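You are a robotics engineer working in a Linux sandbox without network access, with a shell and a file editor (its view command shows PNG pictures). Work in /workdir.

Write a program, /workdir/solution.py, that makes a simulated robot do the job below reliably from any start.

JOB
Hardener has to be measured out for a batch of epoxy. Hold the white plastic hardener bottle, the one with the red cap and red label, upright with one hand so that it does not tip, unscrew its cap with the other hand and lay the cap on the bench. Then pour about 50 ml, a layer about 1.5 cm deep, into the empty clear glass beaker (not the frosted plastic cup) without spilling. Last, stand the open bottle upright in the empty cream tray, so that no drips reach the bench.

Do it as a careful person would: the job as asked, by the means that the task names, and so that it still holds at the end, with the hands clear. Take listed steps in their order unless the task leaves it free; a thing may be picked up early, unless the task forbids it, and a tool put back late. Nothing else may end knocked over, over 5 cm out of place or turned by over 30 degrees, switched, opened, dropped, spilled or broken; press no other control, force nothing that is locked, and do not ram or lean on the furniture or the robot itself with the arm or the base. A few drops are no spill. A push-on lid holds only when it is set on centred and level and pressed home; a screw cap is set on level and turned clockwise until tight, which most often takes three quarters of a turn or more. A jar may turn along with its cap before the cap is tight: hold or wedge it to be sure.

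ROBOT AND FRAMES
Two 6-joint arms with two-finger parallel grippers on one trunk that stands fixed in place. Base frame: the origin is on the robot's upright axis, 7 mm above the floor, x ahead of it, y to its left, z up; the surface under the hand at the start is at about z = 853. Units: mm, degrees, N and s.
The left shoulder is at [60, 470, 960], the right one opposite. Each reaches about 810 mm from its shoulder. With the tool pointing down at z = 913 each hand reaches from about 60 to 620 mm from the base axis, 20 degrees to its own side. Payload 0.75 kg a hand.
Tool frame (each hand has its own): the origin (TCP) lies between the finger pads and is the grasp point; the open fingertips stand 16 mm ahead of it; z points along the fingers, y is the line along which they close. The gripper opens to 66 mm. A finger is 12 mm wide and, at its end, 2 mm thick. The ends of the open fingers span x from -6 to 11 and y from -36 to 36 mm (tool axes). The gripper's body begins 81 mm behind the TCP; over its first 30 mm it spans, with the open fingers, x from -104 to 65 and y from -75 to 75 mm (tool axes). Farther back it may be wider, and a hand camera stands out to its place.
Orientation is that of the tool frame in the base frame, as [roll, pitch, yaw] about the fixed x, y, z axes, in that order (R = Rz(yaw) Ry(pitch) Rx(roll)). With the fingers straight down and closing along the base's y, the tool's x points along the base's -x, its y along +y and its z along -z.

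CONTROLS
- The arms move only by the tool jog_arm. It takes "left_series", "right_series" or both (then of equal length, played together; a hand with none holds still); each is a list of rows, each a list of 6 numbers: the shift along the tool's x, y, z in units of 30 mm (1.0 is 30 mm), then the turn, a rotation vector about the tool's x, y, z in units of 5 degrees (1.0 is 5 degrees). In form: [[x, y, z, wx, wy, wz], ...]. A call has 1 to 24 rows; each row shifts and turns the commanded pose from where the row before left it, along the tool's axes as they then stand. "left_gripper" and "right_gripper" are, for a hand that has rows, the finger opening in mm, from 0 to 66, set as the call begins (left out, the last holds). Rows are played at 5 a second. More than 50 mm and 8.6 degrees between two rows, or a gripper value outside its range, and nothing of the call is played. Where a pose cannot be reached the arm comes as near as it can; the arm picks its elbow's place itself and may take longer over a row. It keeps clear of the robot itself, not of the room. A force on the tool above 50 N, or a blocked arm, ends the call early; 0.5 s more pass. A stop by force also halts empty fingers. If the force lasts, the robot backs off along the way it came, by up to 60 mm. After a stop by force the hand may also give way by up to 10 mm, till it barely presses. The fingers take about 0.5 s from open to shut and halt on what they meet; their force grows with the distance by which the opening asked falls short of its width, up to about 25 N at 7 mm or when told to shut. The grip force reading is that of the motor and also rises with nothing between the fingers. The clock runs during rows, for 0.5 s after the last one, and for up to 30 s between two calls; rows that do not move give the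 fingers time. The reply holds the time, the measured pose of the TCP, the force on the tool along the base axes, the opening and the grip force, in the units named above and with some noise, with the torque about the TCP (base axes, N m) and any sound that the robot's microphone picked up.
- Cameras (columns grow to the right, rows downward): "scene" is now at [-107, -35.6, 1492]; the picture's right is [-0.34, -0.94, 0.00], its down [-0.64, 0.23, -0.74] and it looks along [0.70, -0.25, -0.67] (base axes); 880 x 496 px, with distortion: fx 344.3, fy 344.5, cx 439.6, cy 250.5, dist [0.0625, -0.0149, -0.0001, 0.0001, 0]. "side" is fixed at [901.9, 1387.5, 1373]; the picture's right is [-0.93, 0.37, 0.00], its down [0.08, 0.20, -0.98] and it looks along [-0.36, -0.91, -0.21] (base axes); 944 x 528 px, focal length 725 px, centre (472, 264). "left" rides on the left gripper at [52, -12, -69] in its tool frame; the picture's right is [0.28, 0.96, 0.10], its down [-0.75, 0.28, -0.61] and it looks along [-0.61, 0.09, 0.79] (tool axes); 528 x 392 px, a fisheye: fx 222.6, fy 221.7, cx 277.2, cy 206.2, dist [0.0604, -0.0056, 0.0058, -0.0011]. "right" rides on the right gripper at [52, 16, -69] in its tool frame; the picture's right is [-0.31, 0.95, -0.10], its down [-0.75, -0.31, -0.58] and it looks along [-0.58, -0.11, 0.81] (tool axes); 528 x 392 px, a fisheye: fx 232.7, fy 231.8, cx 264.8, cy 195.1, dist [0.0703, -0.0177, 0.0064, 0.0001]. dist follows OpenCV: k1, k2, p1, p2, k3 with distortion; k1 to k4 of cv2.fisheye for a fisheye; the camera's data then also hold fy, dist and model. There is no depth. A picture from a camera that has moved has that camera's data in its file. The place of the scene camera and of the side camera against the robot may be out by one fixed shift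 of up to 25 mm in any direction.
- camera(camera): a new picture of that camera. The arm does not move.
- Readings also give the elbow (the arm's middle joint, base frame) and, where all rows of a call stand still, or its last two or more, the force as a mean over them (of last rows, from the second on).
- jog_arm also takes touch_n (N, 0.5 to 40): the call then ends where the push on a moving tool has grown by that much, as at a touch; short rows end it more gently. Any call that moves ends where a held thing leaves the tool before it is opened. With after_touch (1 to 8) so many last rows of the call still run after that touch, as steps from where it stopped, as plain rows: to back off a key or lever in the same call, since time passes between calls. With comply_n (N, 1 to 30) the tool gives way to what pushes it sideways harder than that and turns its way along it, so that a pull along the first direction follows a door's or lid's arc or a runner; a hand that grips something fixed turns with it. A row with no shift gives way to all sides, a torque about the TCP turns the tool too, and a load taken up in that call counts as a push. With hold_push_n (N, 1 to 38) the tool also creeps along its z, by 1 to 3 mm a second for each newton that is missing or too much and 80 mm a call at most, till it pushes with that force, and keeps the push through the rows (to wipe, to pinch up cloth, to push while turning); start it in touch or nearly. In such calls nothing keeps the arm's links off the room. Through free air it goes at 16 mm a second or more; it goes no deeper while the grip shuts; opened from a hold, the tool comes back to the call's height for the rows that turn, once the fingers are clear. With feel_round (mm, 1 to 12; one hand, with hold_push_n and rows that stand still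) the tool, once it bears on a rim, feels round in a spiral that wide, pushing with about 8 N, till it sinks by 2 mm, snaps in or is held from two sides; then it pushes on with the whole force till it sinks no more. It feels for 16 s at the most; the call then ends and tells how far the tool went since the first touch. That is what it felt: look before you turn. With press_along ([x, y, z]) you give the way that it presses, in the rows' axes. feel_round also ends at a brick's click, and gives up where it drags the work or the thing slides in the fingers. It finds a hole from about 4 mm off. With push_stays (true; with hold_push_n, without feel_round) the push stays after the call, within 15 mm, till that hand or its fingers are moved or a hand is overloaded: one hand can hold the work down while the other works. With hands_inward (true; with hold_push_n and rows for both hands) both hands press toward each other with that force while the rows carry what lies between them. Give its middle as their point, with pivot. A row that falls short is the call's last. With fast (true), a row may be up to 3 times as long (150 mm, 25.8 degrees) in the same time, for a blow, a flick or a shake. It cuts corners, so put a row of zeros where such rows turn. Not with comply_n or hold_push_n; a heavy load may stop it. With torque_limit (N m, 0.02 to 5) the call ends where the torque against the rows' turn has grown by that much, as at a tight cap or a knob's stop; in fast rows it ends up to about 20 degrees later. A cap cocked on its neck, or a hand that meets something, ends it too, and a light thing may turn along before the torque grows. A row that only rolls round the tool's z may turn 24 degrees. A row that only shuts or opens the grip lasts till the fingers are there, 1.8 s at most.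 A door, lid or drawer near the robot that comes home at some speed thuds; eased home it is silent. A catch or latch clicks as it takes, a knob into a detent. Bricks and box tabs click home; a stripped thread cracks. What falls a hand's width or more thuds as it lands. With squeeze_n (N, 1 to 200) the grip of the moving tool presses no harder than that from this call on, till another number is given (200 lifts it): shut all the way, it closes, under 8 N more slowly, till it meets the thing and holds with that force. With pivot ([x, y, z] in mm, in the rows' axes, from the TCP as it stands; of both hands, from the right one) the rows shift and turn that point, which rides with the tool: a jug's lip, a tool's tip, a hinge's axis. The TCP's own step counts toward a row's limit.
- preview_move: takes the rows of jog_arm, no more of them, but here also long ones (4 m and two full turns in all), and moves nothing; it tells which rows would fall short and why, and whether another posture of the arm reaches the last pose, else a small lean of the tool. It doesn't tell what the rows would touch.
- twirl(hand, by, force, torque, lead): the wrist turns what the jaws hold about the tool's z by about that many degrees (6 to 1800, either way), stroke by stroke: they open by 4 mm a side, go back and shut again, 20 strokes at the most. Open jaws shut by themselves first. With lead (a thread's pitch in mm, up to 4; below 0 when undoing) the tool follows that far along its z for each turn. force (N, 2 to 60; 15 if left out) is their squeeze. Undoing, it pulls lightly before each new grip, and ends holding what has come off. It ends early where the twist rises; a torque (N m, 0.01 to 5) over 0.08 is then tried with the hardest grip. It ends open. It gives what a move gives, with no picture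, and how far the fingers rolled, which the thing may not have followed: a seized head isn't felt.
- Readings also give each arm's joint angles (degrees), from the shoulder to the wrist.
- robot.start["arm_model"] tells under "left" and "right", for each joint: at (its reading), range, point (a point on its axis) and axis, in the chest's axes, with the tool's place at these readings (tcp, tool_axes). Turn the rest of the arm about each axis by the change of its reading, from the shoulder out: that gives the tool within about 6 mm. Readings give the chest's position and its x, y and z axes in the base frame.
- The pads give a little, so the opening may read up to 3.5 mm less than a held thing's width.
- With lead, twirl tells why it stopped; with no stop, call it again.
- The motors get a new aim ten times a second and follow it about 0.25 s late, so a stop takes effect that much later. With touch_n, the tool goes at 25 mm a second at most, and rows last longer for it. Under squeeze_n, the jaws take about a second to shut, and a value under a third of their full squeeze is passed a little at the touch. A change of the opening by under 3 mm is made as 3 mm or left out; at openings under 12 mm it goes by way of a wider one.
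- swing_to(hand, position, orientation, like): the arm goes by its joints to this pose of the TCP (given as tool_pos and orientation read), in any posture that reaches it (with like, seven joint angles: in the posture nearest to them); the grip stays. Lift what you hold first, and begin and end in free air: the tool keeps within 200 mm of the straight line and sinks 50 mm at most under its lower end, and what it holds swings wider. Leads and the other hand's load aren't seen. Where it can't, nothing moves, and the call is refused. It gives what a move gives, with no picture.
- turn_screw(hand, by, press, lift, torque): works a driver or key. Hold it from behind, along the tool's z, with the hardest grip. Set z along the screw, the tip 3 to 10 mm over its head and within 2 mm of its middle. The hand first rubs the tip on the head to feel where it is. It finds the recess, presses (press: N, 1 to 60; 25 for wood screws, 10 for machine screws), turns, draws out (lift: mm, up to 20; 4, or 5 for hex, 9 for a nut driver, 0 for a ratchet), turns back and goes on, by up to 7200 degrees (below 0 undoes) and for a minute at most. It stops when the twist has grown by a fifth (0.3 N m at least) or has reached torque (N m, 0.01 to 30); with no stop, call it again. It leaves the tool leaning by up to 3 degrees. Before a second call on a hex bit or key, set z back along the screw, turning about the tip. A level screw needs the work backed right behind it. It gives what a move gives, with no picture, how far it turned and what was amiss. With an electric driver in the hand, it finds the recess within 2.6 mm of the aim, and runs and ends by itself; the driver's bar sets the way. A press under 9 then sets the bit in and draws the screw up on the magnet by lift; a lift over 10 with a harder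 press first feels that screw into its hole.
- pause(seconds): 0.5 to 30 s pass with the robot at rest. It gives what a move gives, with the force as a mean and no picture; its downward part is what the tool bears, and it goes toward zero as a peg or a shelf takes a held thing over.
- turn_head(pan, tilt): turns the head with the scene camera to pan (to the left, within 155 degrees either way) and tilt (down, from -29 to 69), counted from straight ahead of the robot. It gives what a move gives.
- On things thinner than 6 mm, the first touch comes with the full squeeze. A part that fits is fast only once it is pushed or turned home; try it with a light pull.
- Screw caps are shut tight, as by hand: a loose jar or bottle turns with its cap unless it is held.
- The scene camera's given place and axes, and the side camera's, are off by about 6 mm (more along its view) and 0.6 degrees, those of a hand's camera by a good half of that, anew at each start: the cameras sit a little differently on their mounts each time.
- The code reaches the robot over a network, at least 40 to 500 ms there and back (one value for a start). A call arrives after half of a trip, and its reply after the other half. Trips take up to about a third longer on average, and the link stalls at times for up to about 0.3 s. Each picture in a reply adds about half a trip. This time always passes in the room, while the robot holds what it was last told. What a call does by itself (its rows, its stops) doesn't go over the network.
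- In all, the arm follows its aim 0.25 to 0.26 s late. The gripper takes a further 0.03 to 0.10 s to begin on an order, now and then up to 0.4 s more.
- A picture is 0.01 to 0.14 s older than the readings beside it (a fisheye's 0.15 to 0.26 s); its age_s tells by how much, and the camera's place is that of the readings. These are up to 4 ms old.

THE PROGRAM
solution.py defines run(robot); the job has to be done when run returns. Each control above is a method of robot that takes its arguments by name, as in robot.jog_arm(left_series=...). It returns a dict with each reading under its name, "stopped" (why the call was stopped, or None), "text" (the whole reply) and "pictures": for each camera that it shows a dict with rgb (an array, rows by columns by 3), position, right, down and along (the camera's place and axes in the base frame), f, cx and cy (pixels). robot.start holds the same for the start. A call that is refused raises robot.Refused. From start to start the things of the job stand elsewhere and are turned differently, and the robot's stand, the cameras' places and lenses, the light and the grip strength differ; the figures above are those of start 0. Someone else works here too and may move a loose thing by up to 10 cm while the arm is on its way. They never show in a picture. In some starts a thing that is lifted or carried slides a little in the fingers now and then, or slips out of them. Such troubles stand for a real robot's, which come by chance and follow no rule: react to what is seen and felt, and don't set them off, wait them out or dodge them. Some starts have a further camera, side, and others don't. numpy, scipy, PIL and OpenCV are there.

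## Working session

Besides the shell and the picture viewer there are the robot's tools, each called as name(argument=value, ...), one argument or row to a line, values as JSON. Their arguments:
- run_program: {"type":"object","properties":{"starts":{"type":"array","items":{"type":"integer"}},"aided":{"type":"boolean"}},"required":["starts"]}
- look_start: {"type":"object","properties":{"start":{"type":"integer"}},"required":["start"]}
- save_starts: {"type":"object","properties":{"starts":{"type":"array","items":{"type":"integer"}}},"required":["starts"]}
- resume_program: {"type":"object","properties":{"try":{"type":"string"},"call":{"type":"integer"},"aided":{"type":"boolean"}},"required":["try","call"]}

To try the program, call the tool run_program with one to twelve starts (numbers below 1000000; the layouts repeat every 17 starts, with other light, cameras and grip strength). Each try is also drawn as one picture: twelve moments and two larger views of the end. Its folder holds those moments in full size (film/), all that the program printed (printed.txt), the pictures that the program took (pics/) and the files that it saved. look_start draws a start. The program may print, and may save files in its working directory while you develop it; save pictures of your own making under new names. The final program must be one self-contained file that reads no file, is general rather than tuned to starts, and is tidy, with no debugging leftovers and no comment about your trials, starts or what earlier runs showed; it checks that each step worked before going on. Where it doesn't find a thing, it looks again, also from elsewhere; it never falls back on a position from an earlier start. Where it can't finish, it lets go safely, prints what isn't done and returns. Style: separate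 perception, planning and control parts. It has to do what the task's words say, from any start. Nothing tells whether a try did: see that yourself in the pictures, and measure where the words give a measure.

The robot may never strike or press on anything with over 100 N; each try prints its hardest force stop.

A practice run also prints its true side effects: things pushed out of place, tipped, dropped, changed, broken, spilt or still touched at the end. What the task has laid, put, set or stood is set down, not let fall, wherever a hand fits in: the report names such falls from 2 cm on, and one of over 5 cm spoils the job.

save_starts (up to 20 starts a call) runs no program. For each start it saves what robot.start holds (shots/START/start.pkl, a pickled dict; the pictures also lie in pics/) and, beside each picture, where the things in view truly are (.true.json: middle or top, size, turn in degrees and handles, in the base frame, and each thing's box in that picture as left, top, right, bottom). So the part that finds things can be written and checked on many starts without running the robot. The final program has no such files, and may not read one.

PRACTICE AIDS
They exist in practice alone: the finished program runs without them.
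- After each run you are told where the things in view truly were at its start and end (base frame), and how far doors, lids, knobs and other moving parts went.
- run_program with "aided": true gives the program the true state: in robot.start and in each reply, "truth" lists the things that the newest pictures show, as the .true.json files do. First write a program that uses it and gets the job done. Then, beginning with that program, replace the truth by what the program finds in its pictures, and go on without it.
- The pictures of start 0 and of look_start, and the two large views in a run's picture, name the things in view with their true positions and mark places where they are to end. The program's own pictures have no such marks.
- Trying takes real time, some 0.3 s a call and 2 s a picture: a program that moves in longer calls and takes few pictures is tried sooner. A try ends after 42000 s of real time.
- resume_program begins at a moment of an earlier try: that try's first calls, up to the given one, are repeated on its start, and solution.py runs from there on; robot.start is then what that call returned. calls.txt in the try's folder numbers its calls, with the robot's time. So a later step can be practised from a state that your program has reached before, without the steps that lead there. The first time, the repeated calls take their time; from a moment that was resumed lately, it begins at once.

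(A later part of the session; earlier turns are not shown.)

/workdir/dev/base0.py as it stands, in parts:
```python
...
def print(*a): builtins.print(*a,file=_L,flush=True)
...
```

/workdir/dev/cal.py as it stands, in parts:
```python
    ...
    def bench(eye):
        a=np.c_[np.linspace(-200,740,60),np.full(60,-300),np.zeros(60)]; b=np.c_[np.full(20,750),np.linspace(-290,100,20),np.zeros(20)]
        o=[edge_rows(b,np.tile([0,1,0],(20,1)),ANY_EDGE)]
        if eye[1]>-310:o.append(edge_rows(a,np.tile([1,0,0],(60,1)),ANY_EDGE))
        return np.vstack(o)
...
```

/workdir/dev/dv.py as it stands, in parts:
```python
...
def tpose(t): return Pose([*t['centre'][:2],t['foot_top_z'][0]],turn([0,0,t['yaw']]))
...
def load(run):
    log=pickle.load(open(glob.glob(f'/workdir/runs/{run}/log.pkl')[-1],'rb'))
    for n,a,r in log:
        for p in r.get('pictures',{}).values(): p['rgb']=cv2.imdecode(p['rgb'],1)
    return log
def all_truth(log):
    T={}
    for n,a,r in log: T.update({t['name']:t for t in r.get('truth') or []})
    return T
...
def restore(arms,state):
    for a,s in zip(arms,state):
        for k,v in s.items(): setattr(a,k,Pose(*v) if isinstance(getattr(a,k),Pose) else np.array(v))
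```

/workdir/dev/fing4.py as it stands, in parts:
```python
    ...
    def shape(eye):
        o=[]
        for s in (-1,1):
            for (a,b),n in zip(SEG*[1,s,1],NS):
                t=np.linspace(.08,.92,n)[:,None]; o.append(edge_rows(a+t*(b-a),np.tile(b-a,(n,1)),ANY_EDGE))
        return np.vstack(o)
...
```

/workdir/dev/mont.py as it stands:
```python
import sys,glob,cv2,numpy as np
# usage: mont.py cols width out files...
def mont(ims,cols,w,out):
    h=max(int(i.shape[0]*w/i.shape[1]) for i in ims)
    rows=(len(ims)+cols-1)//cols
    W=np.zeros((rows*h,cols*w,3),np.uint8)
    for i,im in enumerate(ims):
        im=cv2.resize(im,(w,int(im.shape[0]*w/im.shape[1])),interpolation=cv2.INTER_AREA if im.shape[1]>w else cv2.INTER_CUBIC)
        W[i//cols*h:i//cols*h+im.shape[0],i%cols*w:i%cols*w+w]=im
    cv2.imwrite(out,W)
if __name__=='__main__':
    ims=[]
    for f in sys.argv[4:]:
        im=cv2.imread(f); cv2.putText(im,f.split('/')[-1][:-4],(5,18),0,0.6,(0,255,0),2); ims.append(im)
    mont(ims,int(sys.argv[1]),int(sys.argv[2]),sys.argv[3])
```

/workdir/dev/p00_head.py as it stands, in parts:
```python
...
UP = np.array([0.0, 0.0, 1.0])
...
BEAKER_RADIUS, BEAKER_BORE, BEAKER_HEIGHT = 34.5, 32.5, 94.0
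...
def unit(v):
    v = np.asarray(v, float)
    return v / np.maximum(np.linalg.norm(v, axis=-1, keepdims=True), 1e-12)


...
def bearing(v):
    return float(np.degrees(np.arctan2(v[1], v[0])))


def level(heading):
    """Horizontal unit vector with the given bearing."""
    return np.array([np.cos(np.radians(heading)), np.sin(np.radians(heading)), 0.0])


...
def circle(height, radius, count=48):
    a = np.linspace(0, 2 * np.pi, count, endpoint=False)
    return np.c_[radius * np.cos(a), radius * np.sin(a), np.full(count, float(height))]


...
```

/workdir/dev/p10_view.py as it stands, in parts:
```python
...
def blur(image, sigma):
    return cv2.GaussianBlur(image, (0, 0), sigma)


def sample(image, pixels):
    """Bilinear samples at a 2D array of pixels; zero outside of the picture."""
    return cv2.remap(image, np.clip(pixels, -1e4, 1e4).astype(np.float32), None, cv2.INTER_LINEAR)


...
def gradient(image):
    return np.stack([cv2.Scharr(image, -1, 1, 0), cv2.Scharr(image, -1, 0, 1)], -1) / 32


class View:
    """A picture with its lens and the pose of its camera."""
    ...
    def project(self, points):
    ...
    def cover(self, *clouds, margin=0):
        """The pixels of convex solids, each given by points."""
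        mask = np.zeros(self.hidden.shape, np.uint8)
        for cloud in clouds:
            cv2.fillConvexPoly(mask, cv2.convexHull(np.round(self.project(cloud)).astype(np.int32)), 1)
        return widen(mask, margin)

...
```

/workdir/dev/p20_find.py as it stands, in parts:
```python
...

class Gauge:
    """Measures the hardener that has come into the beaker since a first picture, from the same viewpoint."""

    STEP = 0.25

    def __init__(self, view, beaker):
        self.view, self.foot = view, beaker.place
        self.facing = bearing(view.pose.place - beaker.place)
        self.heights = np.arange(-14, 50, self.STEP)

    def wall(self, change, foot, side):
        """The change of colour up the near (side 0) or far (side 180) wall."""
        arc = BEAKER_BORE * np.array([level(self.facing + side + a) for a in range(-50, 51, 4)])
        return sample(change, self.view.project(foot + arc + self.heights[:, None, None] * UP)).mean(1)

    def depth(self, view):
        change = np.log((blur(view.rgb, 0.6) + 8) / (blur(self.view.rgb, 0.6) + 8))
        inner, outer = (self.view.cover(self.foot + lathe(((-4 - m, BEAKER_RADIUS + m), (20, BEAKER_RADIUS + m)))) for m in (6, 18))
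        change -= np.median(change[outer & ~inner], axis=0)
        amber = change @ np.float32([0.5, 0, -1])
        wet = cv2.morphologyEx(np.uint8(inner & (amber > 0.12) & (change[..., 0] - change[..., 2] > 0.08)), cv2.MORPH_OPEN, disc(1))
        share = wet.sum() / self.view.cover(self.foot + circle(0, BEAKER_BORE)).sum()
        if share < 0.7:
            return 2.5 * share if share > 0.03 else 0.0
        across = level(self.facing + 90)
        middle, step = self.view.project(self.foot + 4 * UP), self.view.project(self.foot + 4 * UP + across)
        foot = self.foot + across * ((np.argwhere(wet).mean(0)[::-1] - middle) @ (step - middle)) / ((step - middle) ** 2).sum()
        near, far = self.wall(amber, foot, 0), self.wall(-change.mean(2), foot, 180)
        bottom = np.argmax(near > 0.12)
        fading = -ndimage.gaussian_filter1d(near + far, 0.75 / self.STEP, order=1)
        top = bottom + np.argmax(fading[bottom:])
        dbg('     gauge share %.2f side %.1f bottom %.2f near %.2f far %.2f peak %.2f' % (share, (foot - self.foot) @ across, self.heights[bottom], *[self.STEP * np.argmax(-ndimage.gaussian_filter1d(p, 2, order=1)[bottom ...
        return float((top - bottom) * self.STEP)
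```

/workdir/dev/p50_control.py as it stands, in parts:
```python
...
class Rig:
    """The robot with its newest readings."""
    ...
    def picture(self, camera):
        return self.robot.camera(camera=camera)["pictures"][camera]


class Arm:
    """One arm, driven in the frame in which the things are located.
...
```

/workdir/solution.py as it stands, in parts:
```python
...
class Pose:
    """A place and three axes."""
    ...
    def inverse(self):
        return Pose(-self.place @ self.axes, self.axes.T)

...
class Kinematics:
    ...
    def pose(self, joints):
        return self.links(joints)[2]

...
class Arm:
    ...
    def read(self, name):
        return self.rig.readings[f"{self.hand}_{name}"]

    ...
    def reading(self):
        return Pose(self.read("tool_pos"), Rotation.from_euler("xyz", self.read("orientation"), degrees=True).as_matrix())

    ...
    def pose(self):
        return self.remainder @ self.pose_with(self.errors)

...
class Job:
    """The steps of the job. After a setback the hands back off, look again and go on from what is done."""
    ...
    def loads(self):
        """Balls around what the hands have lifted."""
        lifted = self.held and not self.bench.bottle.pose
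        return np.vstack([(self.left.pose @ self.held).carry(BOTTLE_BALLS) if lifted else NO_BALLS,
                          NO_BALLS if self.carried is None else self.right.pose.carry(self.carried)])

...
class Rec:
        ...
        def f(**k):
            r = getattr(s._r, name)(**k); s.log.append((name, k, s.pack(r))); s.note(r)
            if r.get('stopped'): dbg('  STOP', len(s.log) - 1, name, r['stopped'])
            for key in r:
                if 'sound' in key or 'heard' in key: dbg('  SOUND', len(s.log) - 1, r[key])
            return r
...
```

```bash
cd /workdir; grep "dose\|gauge\|POURED" runs/010_start44/dev.txt | cut -c1-120 | tail -60; echo; grep "dose\|gauge\|POURED" runs/010_start38/dev.txt | cut -c1-120 | tail -24; ls runs/010_start38 runs/010_start38/pics | tr '\n' ' '; echo; ls runs/010_start44/pics | tr '\n' ' '
```

```text
   dose 204.1 45.0 106.45 0.0 0.0
   dose 205.7 50.0 110.72 0.0 0.0
   dose 207.1 55.0 116.05 0.0 0.0
   dose 208.4 60.0 121.0 0.0 0.0
   dose 214.7 61.5 110.93 0.0 0.0
   dose 215.8 63.0 111.78 0.0 0.0
   dose 216.9 64.5 114.19 0.0 0.0
   dose 218.0 66.0 116.42 0.0 0.0
   dose 219.2 67.5 116.59 0.0 0.0
   dose 220.5 69.0 117.61 0.0 0.0
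   dose 221.6 70.5 120.54 0.0 0.0
   dose 222.7 72.0 120.81 0.0 0.0
   dose 223.9 73.5 123.15 0.0 0.0
   dose 225.0 75.0 124.48 0.0 0.0
   dose 226.1 76.5 125.77 0.0 0.0
   dose 227.3 78.0 128.01 0.0 0.0
   dose 228.4 79.5 129.76 0.0 0.0
   dose 229.5 81.0 130.5 0.0 0.0
   dose 230.7 82.5 132.93 0.0 0.0
   dose 231.8 84.0 133.66 0.0 0.0
   dose 232.9 85.5 134.65 0.0 0.0
   dose 234.0 87.0 136.63 0.22 0.1
   dose 235.2 87.6 137.75 1.06 0.46
   dose 236.3 88.19999999999999 138.46 1.62 0.61
     gauge share 0.87 side -1.0 bottom 2.25 near 6.75 far 6.25 peak 0.64
   dose 237.4 88.79999999999998 138.7 6.5 2.47
     gauge share 0.92 side -0.8 bottom 2.25 near 8.25 far 7.75 peak 0.77
   dose 238.6 88.79999999999998 138.52 8.0 2.78
   dose 239.7 88.79999999999998 138.52 1.0 0.0
   dose 240.8 89.39999999999998 139.49 1.09 0.0
   dose 242.1 89.99999999999997 139.46 1.36 0.15
     gauge share 1.06 side 0.8 bottom 2.25 near 12.75 far 13.00 peak 0.89
   dose 243.2 90.59999999999997 140.75 12.75 4.86
     gauge share 0.71 side 3.0 bottom 4.00 near 11.50 far 11.75 peak 0.66
POURED 11.75 90.59999999999997

   dose 167.6 64.5 88.23 0.0 0.0
   dose 168.8 66.0 89.5 0.0 0.0
   dose 170.0 67.5 90.71 0.0 0.0
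   dose 171.1 69.0 92.31 0.0 0.0
   dose 172.3 70.5 94.42 0.0 0.0
   dose 173.5 72.0 95.62 0.0 0.0
   dose 174.7 73.5 96.89 0.0 0.0
   dose 175.9 75.0 98.57 0.0 0.0
   dose 177.0 76.5 99.74 0.0 0.0
   dose 178.2 78.0 101.71 0.0 0.0
   dose 179.3 79.5 102.72 0.0 0.0
   dose 180.5 81.0 104.84 0.0 0.0
   dose 181.7 82.5 106.33 0.0 0.0
   dose 182.8 84.0 107.49 0.0 0.0
   dose 184.0 85.5 109.08 0.3 0.13
   dose 185.2 86.1 109.72 1.12 0.47
   dose 186.3 86.69999999999999 109.63 1.0 0.3
   dose 187.5 87.29999999999998 110.93 0.81 0.0
   dose 188.6 87.89999999999998 111.64 1.29 0.13
   dose 189.8 88.49999999999997 111.64 1.43 0.27
   dose 191.0 89.09999999999997 112.68 1.65 0.15
     gauge share 0.77 side -1.3 bottom 5.25 near 10.25 far 6.25 peak 0.73
   dose 192.2 89.69999999999996 112.81 10.5 3.78
POURED 1.530343007915567 89.69999999999996
runs/010_start38: calls.txt dev.txt film film.png log.pkl pics printed.txt solution.py state164.py state30.py state8.py state80.py  runs/010_start38/pics: 000_left.json 000_left.png 000_right.json 000_right.png 000_scene.json 000_scene.png 000_side.json 000_side.png 001_left.json 001_left.png 003_right.json 003_right.png 007_scene.json 007_scene.png 008_left.json 008_left.png 010_right.json 010_right.png 012_left.json 012_left.png 015_scene.json 015_scene.png 020_left.json 020_left.png 023_left.json 023_left.png 026_left.json 026_left.png 033_left.json 033_left.png 036_left.json 036_left.png 039_scene.json 039_scene.png 040_right.json 040_right.png 046_right.json 046_right.png 048_right.json 048_right.png 050_right.json 050_right.png 101_scene.json 101_scene.png 106_left.json 106_left.png 108_scene.json 108_scene.png 109_right.json 109_right.png 114_scene.json 114_scene.png 116_right.json 116_right.png 117_right.json 117_right.png 119_right.json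 119_right.png 121_right.json 121_right.png 123_right.json 123_right.png 124_scene.json 124_scene.png 125_left.json 125_left.png 126_scene.json 126_scene.png 128_scene.json 128_scene.png 129_left.json 129_left.png 130_scene.json 130_scene.png 132_right.json 132_right.png 134_right.json 134_right.png 136_right.json 136_right.png 138_right.json 138_right.png 140_right.json 140_right.png 142_right.json 142_right.png 144_right.json 144_right.png 147_right.json 147_right.png 149_right.json 149_right.png 151_right.json 151_right.png 153_right.json 153_right.png 155_right.json 155_right.png 157_right.json 157_right.png 159_right.json 159_right.png 161_right.json 161_right.png 164_right.json 164_right.png 166_right.json 166_right.png 168_right.json 168_right.png 170_right.json 170_right.png 172_right.json 172_right.png 174_right.json 174_right.png 176_right.json 176_right.png 178_right.json 178_right.png 180_right.json 180_right.png 184_right.json 184_right.png 191_scene.json 191_scene.png 194_left.json 194_left.png 195_scene.json 195_scene.png 196_scene.json 196_scene.png 210_scene.json 210_scene.png 
000_left.json 000_left.png 000_right.json 000_right.png 000_scene.json 000_scene.png 000_side.json 000_side.png 001_left.json 001_left.png 003_right.json 003_right.png 007_scene.json 007_scene.png 008_left.json 008_left.png 010_right.json 010_right.png 012_scene.json 012_scene.png 013_right.json 013_right.png 019_right.json 019_right.png 021_right.json 021_right.png 027_right.json 027_right.png 050_scene.json 050_scene.png 052_left.json 052_left.png 055_scene.json 055_scene.png 060_left.json 060_left.png 063_left.json 063_left.png 067_left.json 067_left.png 074_left.json 074_left.png 078_left.json 078_left.png 080_scene.json 080_scene.png 081_right.json 081_right.png 084_right.json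 084_right.png 088_right.json 088_right.png 092_right.json 092_right.png 141_scene.json 141_scene.png 146_left.json 146_left.png 148_scene.json 148_scene.png 149_right.json 149_right.png 153_scene.json 153_scene.png 156_right.json 156_right.png 157_right.json 157_right.png 159_right.json 159_right.png 161_right.json 161_right.png 163_right.json 163_right.png 164_scene.json 164_scene.png 165_left.json 165_left.png 166_scene.json 166_scene.png 168_scene.json 168_scene.png 169_left.json 169_left.png 170_scene.json 170_scene.png 172_right.json 172_right.png 174_right.json 174_right.png 176_right.json 176_right.png 178_right.json 178_right.png 180_right.json 180_right.png 182_right.json 182_right.png 184_right.json 184_right.png 186_right.json 186_right.png 188_right.json 188_right.png 191_right.json 191_right.png 193_right.json 193_right.png 195_right.json 195_right.png 197_right.json 197_right.png 199_right.json 199_right.png 201_right.json 201_right.png 203_right.json 203_right.png 205_right.json 205_right.png 207_right.json 207_right.png 209_right.json 209_right.png 211_right.json 211_right.png 214_right.json 214_right.png 216_right.json 216_right.png 218_right.json 218_right.png 220_right.json 220_right.png 222_right.json 222_right.png 224_right.json 224_right.png 227_right.json 227_right.png 234_scene.json 234_scene.png 237_left.json 237_left.png 238_scene.json 238_scene.png 239_scene.json 239_scene.png 253_scene.json 253_scene.png 255_scene.json 255_scene.png 257_scene.json 257_scene.png 259_scene.json 259_scene.png 
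```

```bash
cd /workdir; python3 dev/mont.py 3 528 /tmp/a.png runs/010_start38/pics/{116,168,184}_right.png runs/010_start44/pics/{156,214,227}_right.png
```

```text
(no output)
```

View /tmp/a.png

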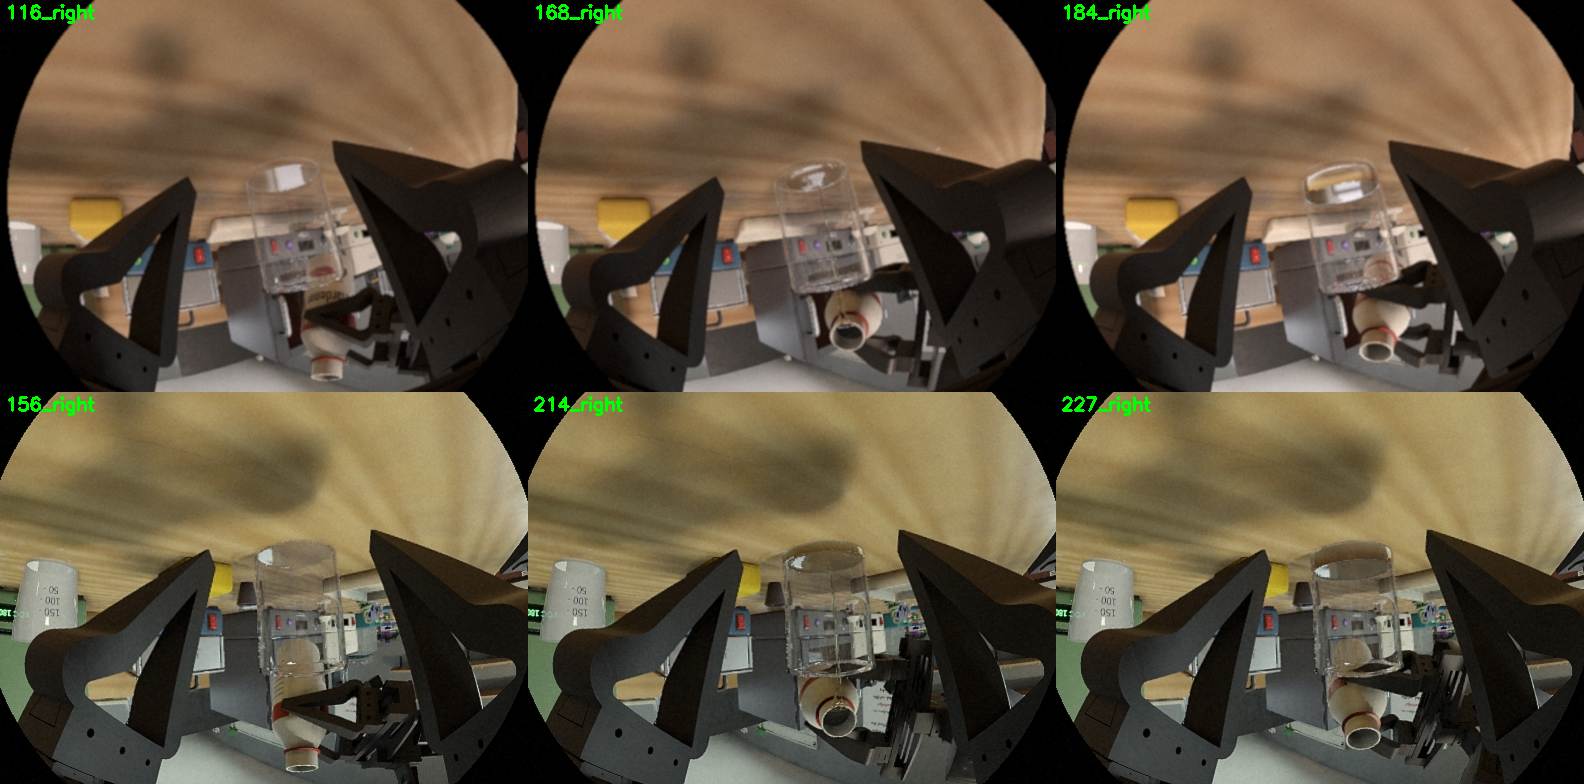

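```bash
cd /workdir; cat > dev/g1.py <<'E'
import cv2,numpy as np,sys
sys.path.insert(0,'dev')
from mont import mont
ims=[]
for run,ref,seq,c in (('010_start38',116,(116,164,168,172,176,180,184),(286,190)),('010_start44',156,(156,209,211,214,218,224,227),(296,178))):
    L=lambda n: cv2.getRectSubPix(cv2.imread(f'runs/{run}/pics/{n:03d}_right.png'),(110,90),c)[::-1,::-1]
    R=L(ref).astype(float)
    ims+=[L(n).copy() for n in seq]
    ims+=[np.clip(128+150*np.log((L(n)+8.)/(R+8)),0,255).astype(np.uint8) for n in seq]
mont(ims,7,280,'/tmp/a.png')
E
python3 dev/g1.py
```

```text
(no output)
```

View /tmp/a.png

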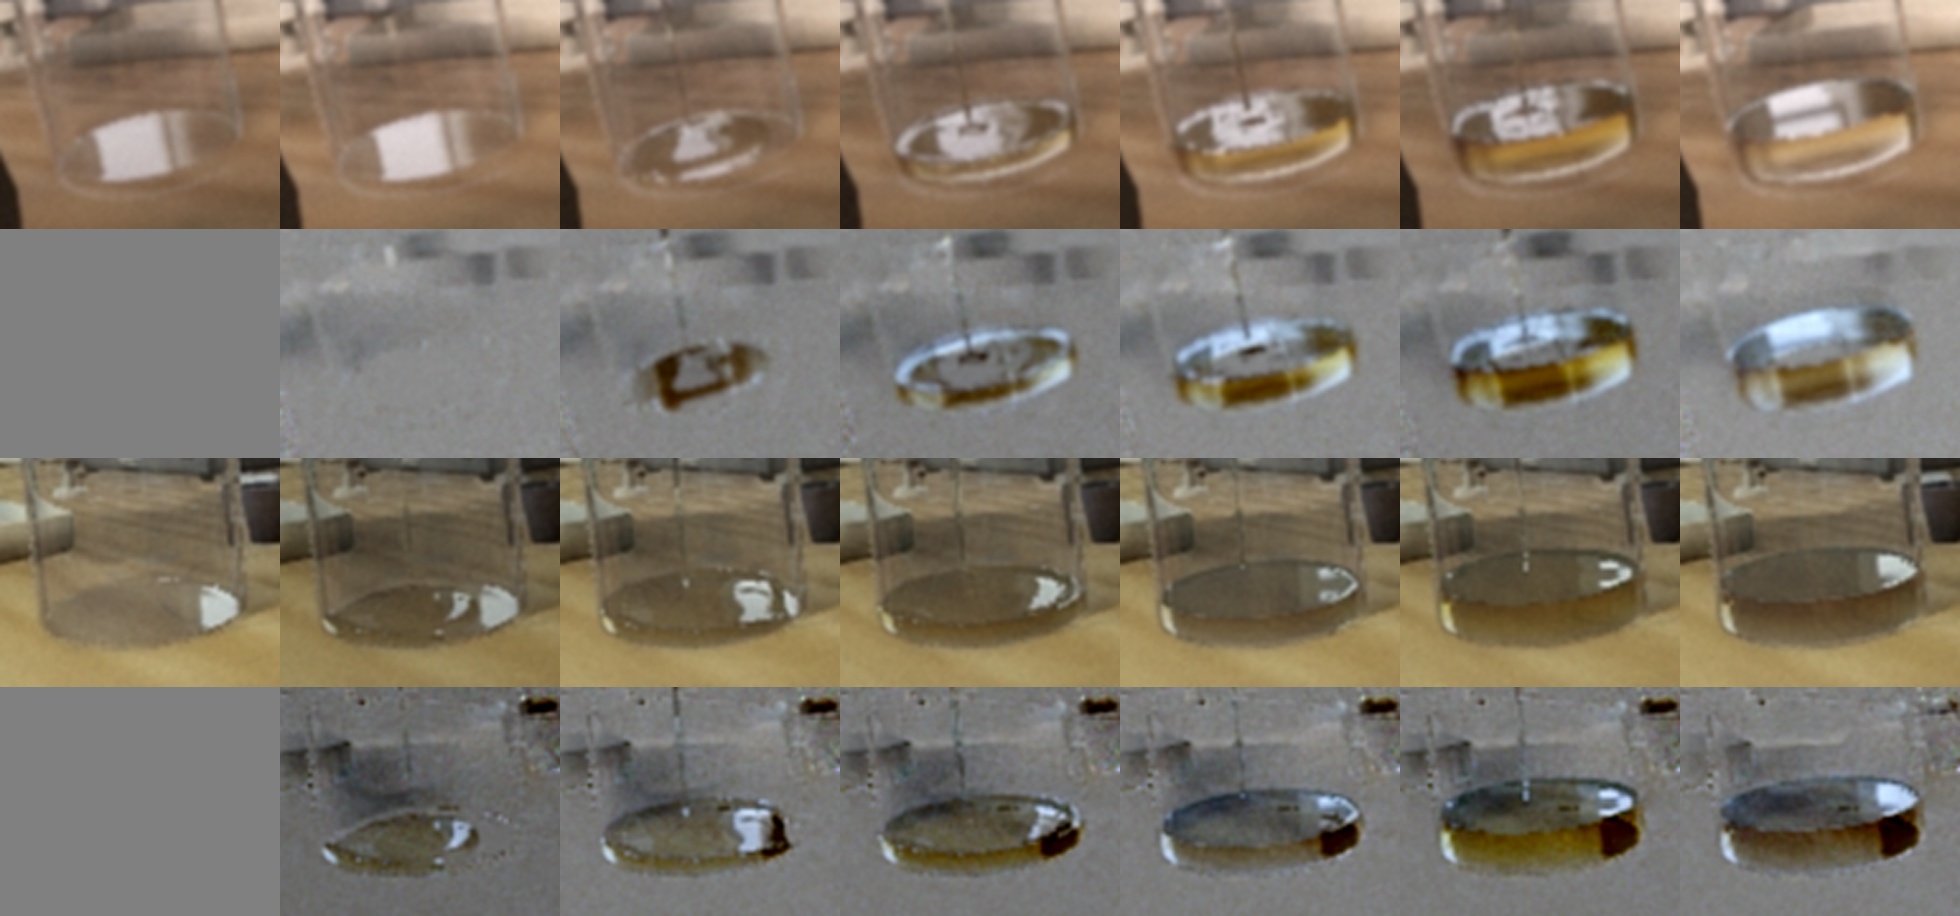

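```bash
cd /workdir; cat dev/t3.py; ls runs/010_start44 runs/007_start13; cat runs/010_start38/printed.txt | tail -5; tail -12 runs/010_start44/dev.txt | cut -c1-200
```

```text
from dv import *
log=load('007_start13'); exec(open('/workdir/runs/007_start13/state30.py').read())
class Rb: start=pickle.load(open('/workdir/shots/13/start.pkl','rb'))
rig=Rig(Rb); L,R=Arm(rig,'left'),Arm(rig,'right'); restore((L,R),STATE)
ims=[]
for i,(n,a,r) in enumerate(log):
    if 'left_tool_pos' in r: rig.readings=r
    for c in ('scene','side'):
        if c in r.get('pictures',{}) and i>60:
            v=View(r['pictures'][c]); S=4; im=cv2.resize(v.rgb.astype(np.uint8)[...,::-1],None,fx=S,fy=S,interpolation=cv2.INTER_CUBIC); im=(255*(im/255.)**0.7).astype(np.uint8)
            T=all_truth(log); K=tpose(T['lab beaker']); Y=tpose(T['finished tray'])
            f=fit_pose(v,together((beaker_outline,K),(tray_outline,Y)),Pose(),np.diag([10,10,10,0,0,0])[:3],K.place); v.pose=f.pose.inverse()@v.pose
            for A in (L,R):
                B=A.kinematics.balls(A.joints+A.errors[:6]); B[:,:3]+=A.errors[6:]
                for b in B:
                    p=v.project(b[:3]); rr=b[3]*v.focal[0]/v.pose.inward(b[:3])[2]
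                    cv2.circle(im,tuple((p*S).astype(int)),int(rr*S),(0,255,0),1,cv2.LINE_AA)
            p=v.project(np.array([390,100,1000.]))*S
            ims.append(cv2.getRectSubPix(im,(1100,750),tuple(map(float,p))))
mont(ims,2,750,'/tmp/m.png')
runs/007_start13:
calls.txt
dev.txt
film
film.png
log.pkl
pics
printed.txt
solution.py
state30.py

runs/010_start44:
calls.txt
dev.txt
film
film.png
log.pkl
pics
printed.txt
solution.py
state116.py
state205.py
state64.py
state8.py
    job.work()
    ~~~~~~~~^^
  File "solution.py", line 1431, in work
    self.stand_in_tray()
    ~~~~~~~~~~~~~~~~~~^^
  File "solution.py", line 1391, in stand_in_tray
    self.review(bench.bottle)
    ~~~~~~~~~~~^^^^^^^^^^^^^^
  File "solution.py", line 1201, in review
    raise Trouble(f"the {needed.name} is not to be seen")
<run_path>.Trouble: the bottle is not to be seen
```

```bash
cd /workdir/dev; cat >> dv.py <<'E'
def job_at(run,state=None,log=None):
    """A Job with the checkpointed state, no robot."""
    import zlib,base64
    log=log or load(run)
    class Rb: start=log[0][2]
    J=Job(Rb); d=glob.glob(f'/workdir/runs/{run}')[-1]
    ns=sorted(int(f.split('state')[-1][:-3]) for f in glob.glob(d+'/state*.py'))
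    n=ns[state] if state is not None and state<5 else state or ns[-1]
    g={}; exec(open(f'{d}/state{n}.py').read(),g)
    b=J.bench
    for o,s in zip([J,J.left,J.right,b,b.bottle,b.beaker,b.tray,b.cap],pickle.loads(zlib.decompress(base64.b64decode(g['STATE'])))):
        for k,v in s.items(): setattr(o,k,Pose(v[1],v[2]) if isinstance(v,tuple) and len(v)==3 and isinstance(v[0],str) else v)
    if J.opened: b.bottle.shape=partial(bottle_outline,capped=False)
    return J,log
def readings_at(log,i):
    return next(r for n,a,r in log[i::-1] if 'left_tool_pos' in r)
E
cat > g2.py <<'E'
from dv import *
out={}
for run,first in (('010_start38',None),('010_start44',None)):
    J,log=job_at(run)
    idx=[i for i,(n,a,r) in enumerate(log) if n=='camera' and a['camera']=='right']
    last=log[idx[-1]][2]['pictures']['right']['position']
    idx=[i for i in idx if np.linalg.norm(np.array(log[i][2]['pictures']['right']['position'])-last)<3]
    J.rig.readings=readings_at(log,idx[0]); R=J.right
    corr=R.pose@R.mount@R.reading.inverse()
    out[run]=dict(corr=(corr.place,corr.axes),beaker=J.bench.beaker.pose.place,pics=[log[i][2]['pictures']['right'] for i in idx],t=[readings_at(log,i)['time_s'] for i in idx],q6=[readings_at(log,i)['left_joint angles'][6] for i in idx])
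    print(run,len(idx),[k for k in log[idx[0]][2]], {k:v for k,v in log[idx[0]][2]['pictures']['right'].items() if k!='rgb'})
    pickle.dump(out[run],open(f'/tmp/gauge_{run}.pkl','wb'))
log=load('007_start13')
print([(i,n,a.get('camera')) for i,(n,a,r) in enumerate(log) if n=='camera'])
E
python3 g2.py; grep -n "Gauge\|def run" -A3 ../runs/007_start13/solution.py | head -40
```

```text
010_start38 30 ['stopped', 'text', 'taken', 'truth', 'pictures'] {'position': array([261.2, -28.1, 931.7]), 'right': array([-0.5,  0.9,  0.2]), 'down': array([ 0.3, -0.1,  0.9]), 'along': array([ 0.8,  0.5, -0.3]), 'f': 234.0, 'cx': 274.4, 'cy': 196.7, 'fy': 233.0, 'dist': array([ 0., -0.,  0.,  0.]), 'model': 'fisheye', 'age_s': 0.19}
010_start44 32 ['stopped', 'text', 'taken', 'truth', 'pictures'] {'position': array([ 374.9, -223.3,  929.2]), 'right': array([-0.7,  0.7,  0.1]), 'down': array([0.2, 0.1, 1. ]), 'along': array([ 0.7,  0.7, -0.2]), 'f': 241.0, 'cx': 259.7, 'cy': 191.3, 'fy': 240.1, 'dist': array([ 0., -0.,  0., -0.]), 'model': 'fisheye', 'age_s': 0.208}
[(2, 'camera', 'scene'), (18, 'camera', 'right'), (21, 'camera', 'left'), (26, 'camera', 'right'), (28, 'camera', 'left'), (29, 'camera', 'right'), (30, 'camera', 'scene'), (32, 'camera', 'right'), (34, 'camera', 'right'), (36, 'camera', 'right'), (38, 'camera', 'right'), (40, 'camera', 'right'), (42, 'camera', 'right'), (44, 'camera', 'right'), (46, 'camera', 'right'), (47, 'camera', 'left'), (48, 'camera', 'scene'), (49, 'camera', 'side'), (51, 'camera', 'right'), (53, 'camera', 'right'), (55, 'camera', 'right'), (56, 'camera', 'left'), (57, 'camera', 'scene'), (58, 'camera', 'side'), (60, 'camera', 'right'), (62, 'camera', 'right'), (64, 'camera', 'right'), (65, 'camera', 'left'), (66, 'camera', 'scene'), (67, 'camera',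 'side'), (69, 'camera', 'right'), (70, 'camera', 'scene'), (71, 'camera', 'side')]
594:def run(robot):
595-    rig=Rig(robot); L,R=Arm(rig,'left'),Arm(rig,'right'); load_state(L,R)
596-    rig.do('turn_head',pan=0,tilt=48); rig.picture('scene')
597-    B=Pose(tpose('hardener bottle').place); b=B.place; K=tpose('lab beaker')@Pose([-2,0,0]); k=K.place; Y=tpose('finished tray'); zb=b[2]
--
643:def run(robot):
644-    global REC
645-    REC = Rec(robot)
646-    try: _run(REC)
```

```bash
cd /workdir/dev; cat > g3.py <<'E'
from dv import *
log=load('007_start13'); exec(open('/workdir/runs/007_start13/state30.py').read())
class Rb: start=pickle.load(open('/workdir/shots/13/start.pkl','rb'))
rig=Rig(Rb); L,R=Arm(rig,'left'),Arm(rig,'right'); restore((L,R),STATE)
idx=[i for i,(n,a,r) in enumerate(log) if n=='camera' and a['camera']=='right' and i>=29]
rig.readings=readings_at(log,idx[0]); corr=R.pose@R.mount@R.reading.inverse()
K=tpose(all_truth(log)['lab beaker'])@Pose([-2,0,0])
pickle.dump(dict(corr=(corr.place,corr.axes),beaker=K.place,pics=[log[i][2]['pictures']['right'] for i in idx],t=[readings_at(log,i)['time_s'] for i in idx],q6=[readings_at(log,i)['left_joint angles'][6] for i in idx]),open('/tmp/gauge_007.pkl','wb'))
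print(log[idx[0]][2]['taken'],log[idx[0]][2]['text'][:300])
E
python3 g3.py
cat > g4.py <<'E'
from dv import *
ims=[]
for f in sorted(glob.glob('/tmp/gauge_*.pkl')):
    D=pickle.load(open(f,'rb')); V=[View(p,Pose(*D['corr'])) for p in D['pics']]; v0=V[0]; foot=D['beaker']
    facing=bearing(v0.pose.place-foot); H=np.arange(-12,32,0.25)
    up=unit(v0.project(foot+10*UP)-v0.project(foot)).astype(np.float32)
    print(f,v0.pose.place-foot,np.linalg.norm(v0.project(foot+UP)-v0.project(foot)))
    def slope(v): return gradient(np.log(blur(v.rgb,0.7)+8))@up
    s0=slope(v0); row=[]
    for v in V[-12:]:
        s=slope(v); e=np.minimum(np.linalg.norm(s,axis=-1),np.linalg.norm(s-s0,axis=-1))
        c=v0.project(foot+10*UP)
        im=cv2.getRectSubPix(np.clip(e*1500,0,255).astype(np.uint8),(110,80),tuple(map(float,c)))[::-1,::-1]
        row.append(cv2.cvtColor(im,cv2.COLOR_GRAY2BGR))
    ims+=row
mont(ims,6,300,'/tmp/a.png')
E
python3 g4.py
```

```text
 taken
/tmp/gauge_007.pkl [ -86.8 -194.6   76.6] 0.9591574665153206
/tmp/gauge_010_start38.pkl [-158.7 -117.9   71. ] 1.0466746882830893
/tmp/gauge_010_start44.pkl [-106.1 -162.6   65.9] 1.1176907855203926
```

View /tmp/a.png

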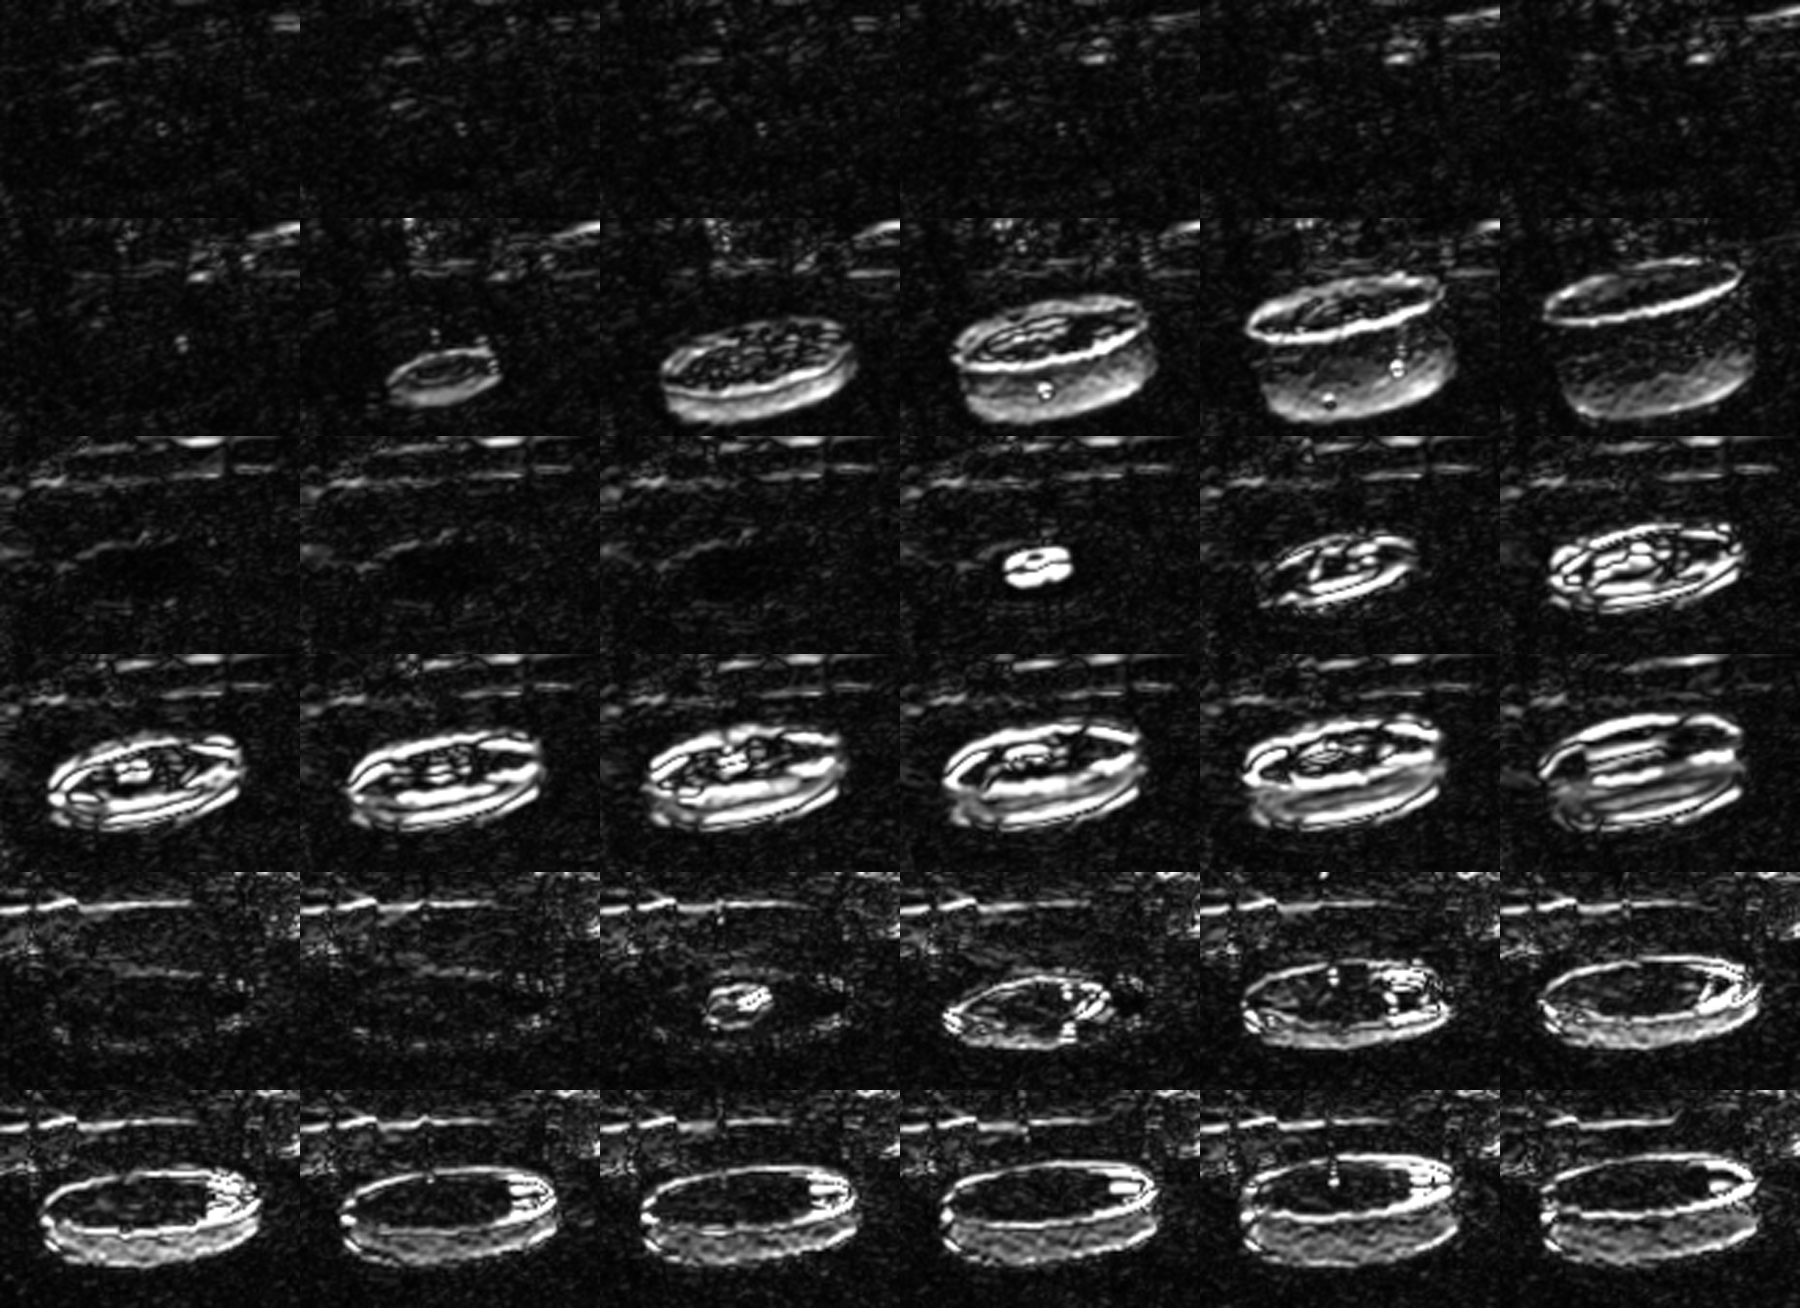

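```bash
cd /workdir/dev; python3 - <<'E'
s=open('p20_find.py').read()
i=s.index('class Gauge:')
s=s[:i]+'''class Gauge:
    """Measures the hardener in the beaker by the edges that have come into a still camera's picture."""

    STEP = 0.25
    HEIGHTS = np.arange(-14, 46, STEP)
    SHIFTS = np.arange(-9, 9.1, 1.5)  # of the beaker, across the view
    PUDDLE = 3.5                      # the depth at which the hardener covers the floor

    def __init__(self, view, beaker):
        foot, facing = beaker.place, bearing(view.pose.place - beaker.place)
        arcs = BEAKER_BORE * np.array([[level(facing + side + a) for a in range(-66, 67, 4)] for side in (0, 180)])
        places = foot + self.SHIFTS[:, None, None] * level(facing + 90) + self.HEIGHTS[:, None] * UP
        self.walls = view.project(places[:, :, None] + arcs[:, None, None])  # (near or far, shift, height, angle)
        self.floor = view.cover(foot + circle(3, BEAKER_BORE), margin=3)
        self.upward = np.float32(unit(view.project(foot + 10 * UP) - view.project(foot)))
        self.first = self.slopes(view)
        self.seen = []

    def slopes(self, view):
        return gradient(np.log(blur(view.rgb, 0.7) + 8)) @ self.upward

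    def new_edges(self, view):
        slopes = self.slopes(view)
        now, first, change = (np.linalg.norm(s, axis=-1) for s in (slopes, self.first, slopes - self.first))
        return np.minimum(now, np.maximum(change - 0.3 * first, 0))

    def depth(self, view):
        edges = self.new_edges(view)
        clear = edges ** 2 / (edges ** 2 + 0.06 ** 2)
        wet = float((cv2.medianBlur(clear, 3)[self.floor] > 0.4).mean())
        soft = np.sqrt(edges)
        walls = sample(soft, self.walls.reshape(-1, self.walls.shape[3], 2)).mean(1).reshape(self.walls.shape[:3])
        self.last = wet, walls
'''
open('p20_find.py','w').write(s)
E
cat > g5.py <<'E'
from dv import *
ims=[]
for f in sorted(glob.glob('/tmp/gauge_*.pkl')):
    D=pickle.load(open(f,'rb')); V=[View(p,Pose(*D['corr'])) for p in D['pics']]; G=Gauge(V[0],Pose(D['beaker']))
    W=[]
    for v in V[1:]:
        t=time.time(); G.depth(v); W.append(G.last)
    print(f,[round(w[0],3) for w in W],time.time()-t)
    s=np.argmax((W[-1][1][0]*W[-1][1][1]).max(1)); print(G.SHIFTS[s])
    for wet,w in W[-10:]:
        im=np.zeros((240,360,3),np.uint8)
        for h in range(-10,45,5): cv2.line(im,((h+14)*6,0),((h+14)*6,240),(90,90,90) if h else (200,200,200))
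        for k,c in ((0,(0,255,0)),(1,(0,128,255))): cv2.polylines(im,[np.int32(np.c_[(G.HEIGHTS+14)*6,239-w[k,s]*400])],False,c,1,cv2.LINE_AA)
        ims.append(im)
mont(ims,5,360,'/tmp/a.png')
E
python3 g5.py
```

```text
/tmp/gauge_007.pkl [0.0, 0.0, 0.0, 0.0, 0.0, 0.0, 0.0, 0.0, 0.0, 0.0, 0.098, 0.228, 0.492, 0.27, 0.086] 0.024922847747802734
0.0
/tmp/gauge_010_start38.pkl [0.0, 0.0, 0.0, 0.0, 0.0, 0.0, 0.0, 0.0, 0.0, 0.0, 0.0, 0.0, 0.0, 0.0, 0.0, 0.0, 0.0, 0.0, 0.001, 0.0, 0.148, 0.307, 0.548, 0.552, 0.531, 0.576, 0.583, 0.62, 0.479] 0.019774913787841797
-3.0
/tmp/gauge_010_start44.pkl [0.0, 0.0, 0.0, 0.0, 0.0, 0.0, 0.0, 0.0, 0.0, 0.0, 0.001, 0.002, 0.002, 0.001, 0.008, 0.007, 0.01, 0.013, 0.012, 0.014, 0.013, 0.113, 0.339, 0.435, 0.532, 0.565, 0.406, 0.433, 0.476, 0.519, 0.481] 0.020089149475097656
0.0
```

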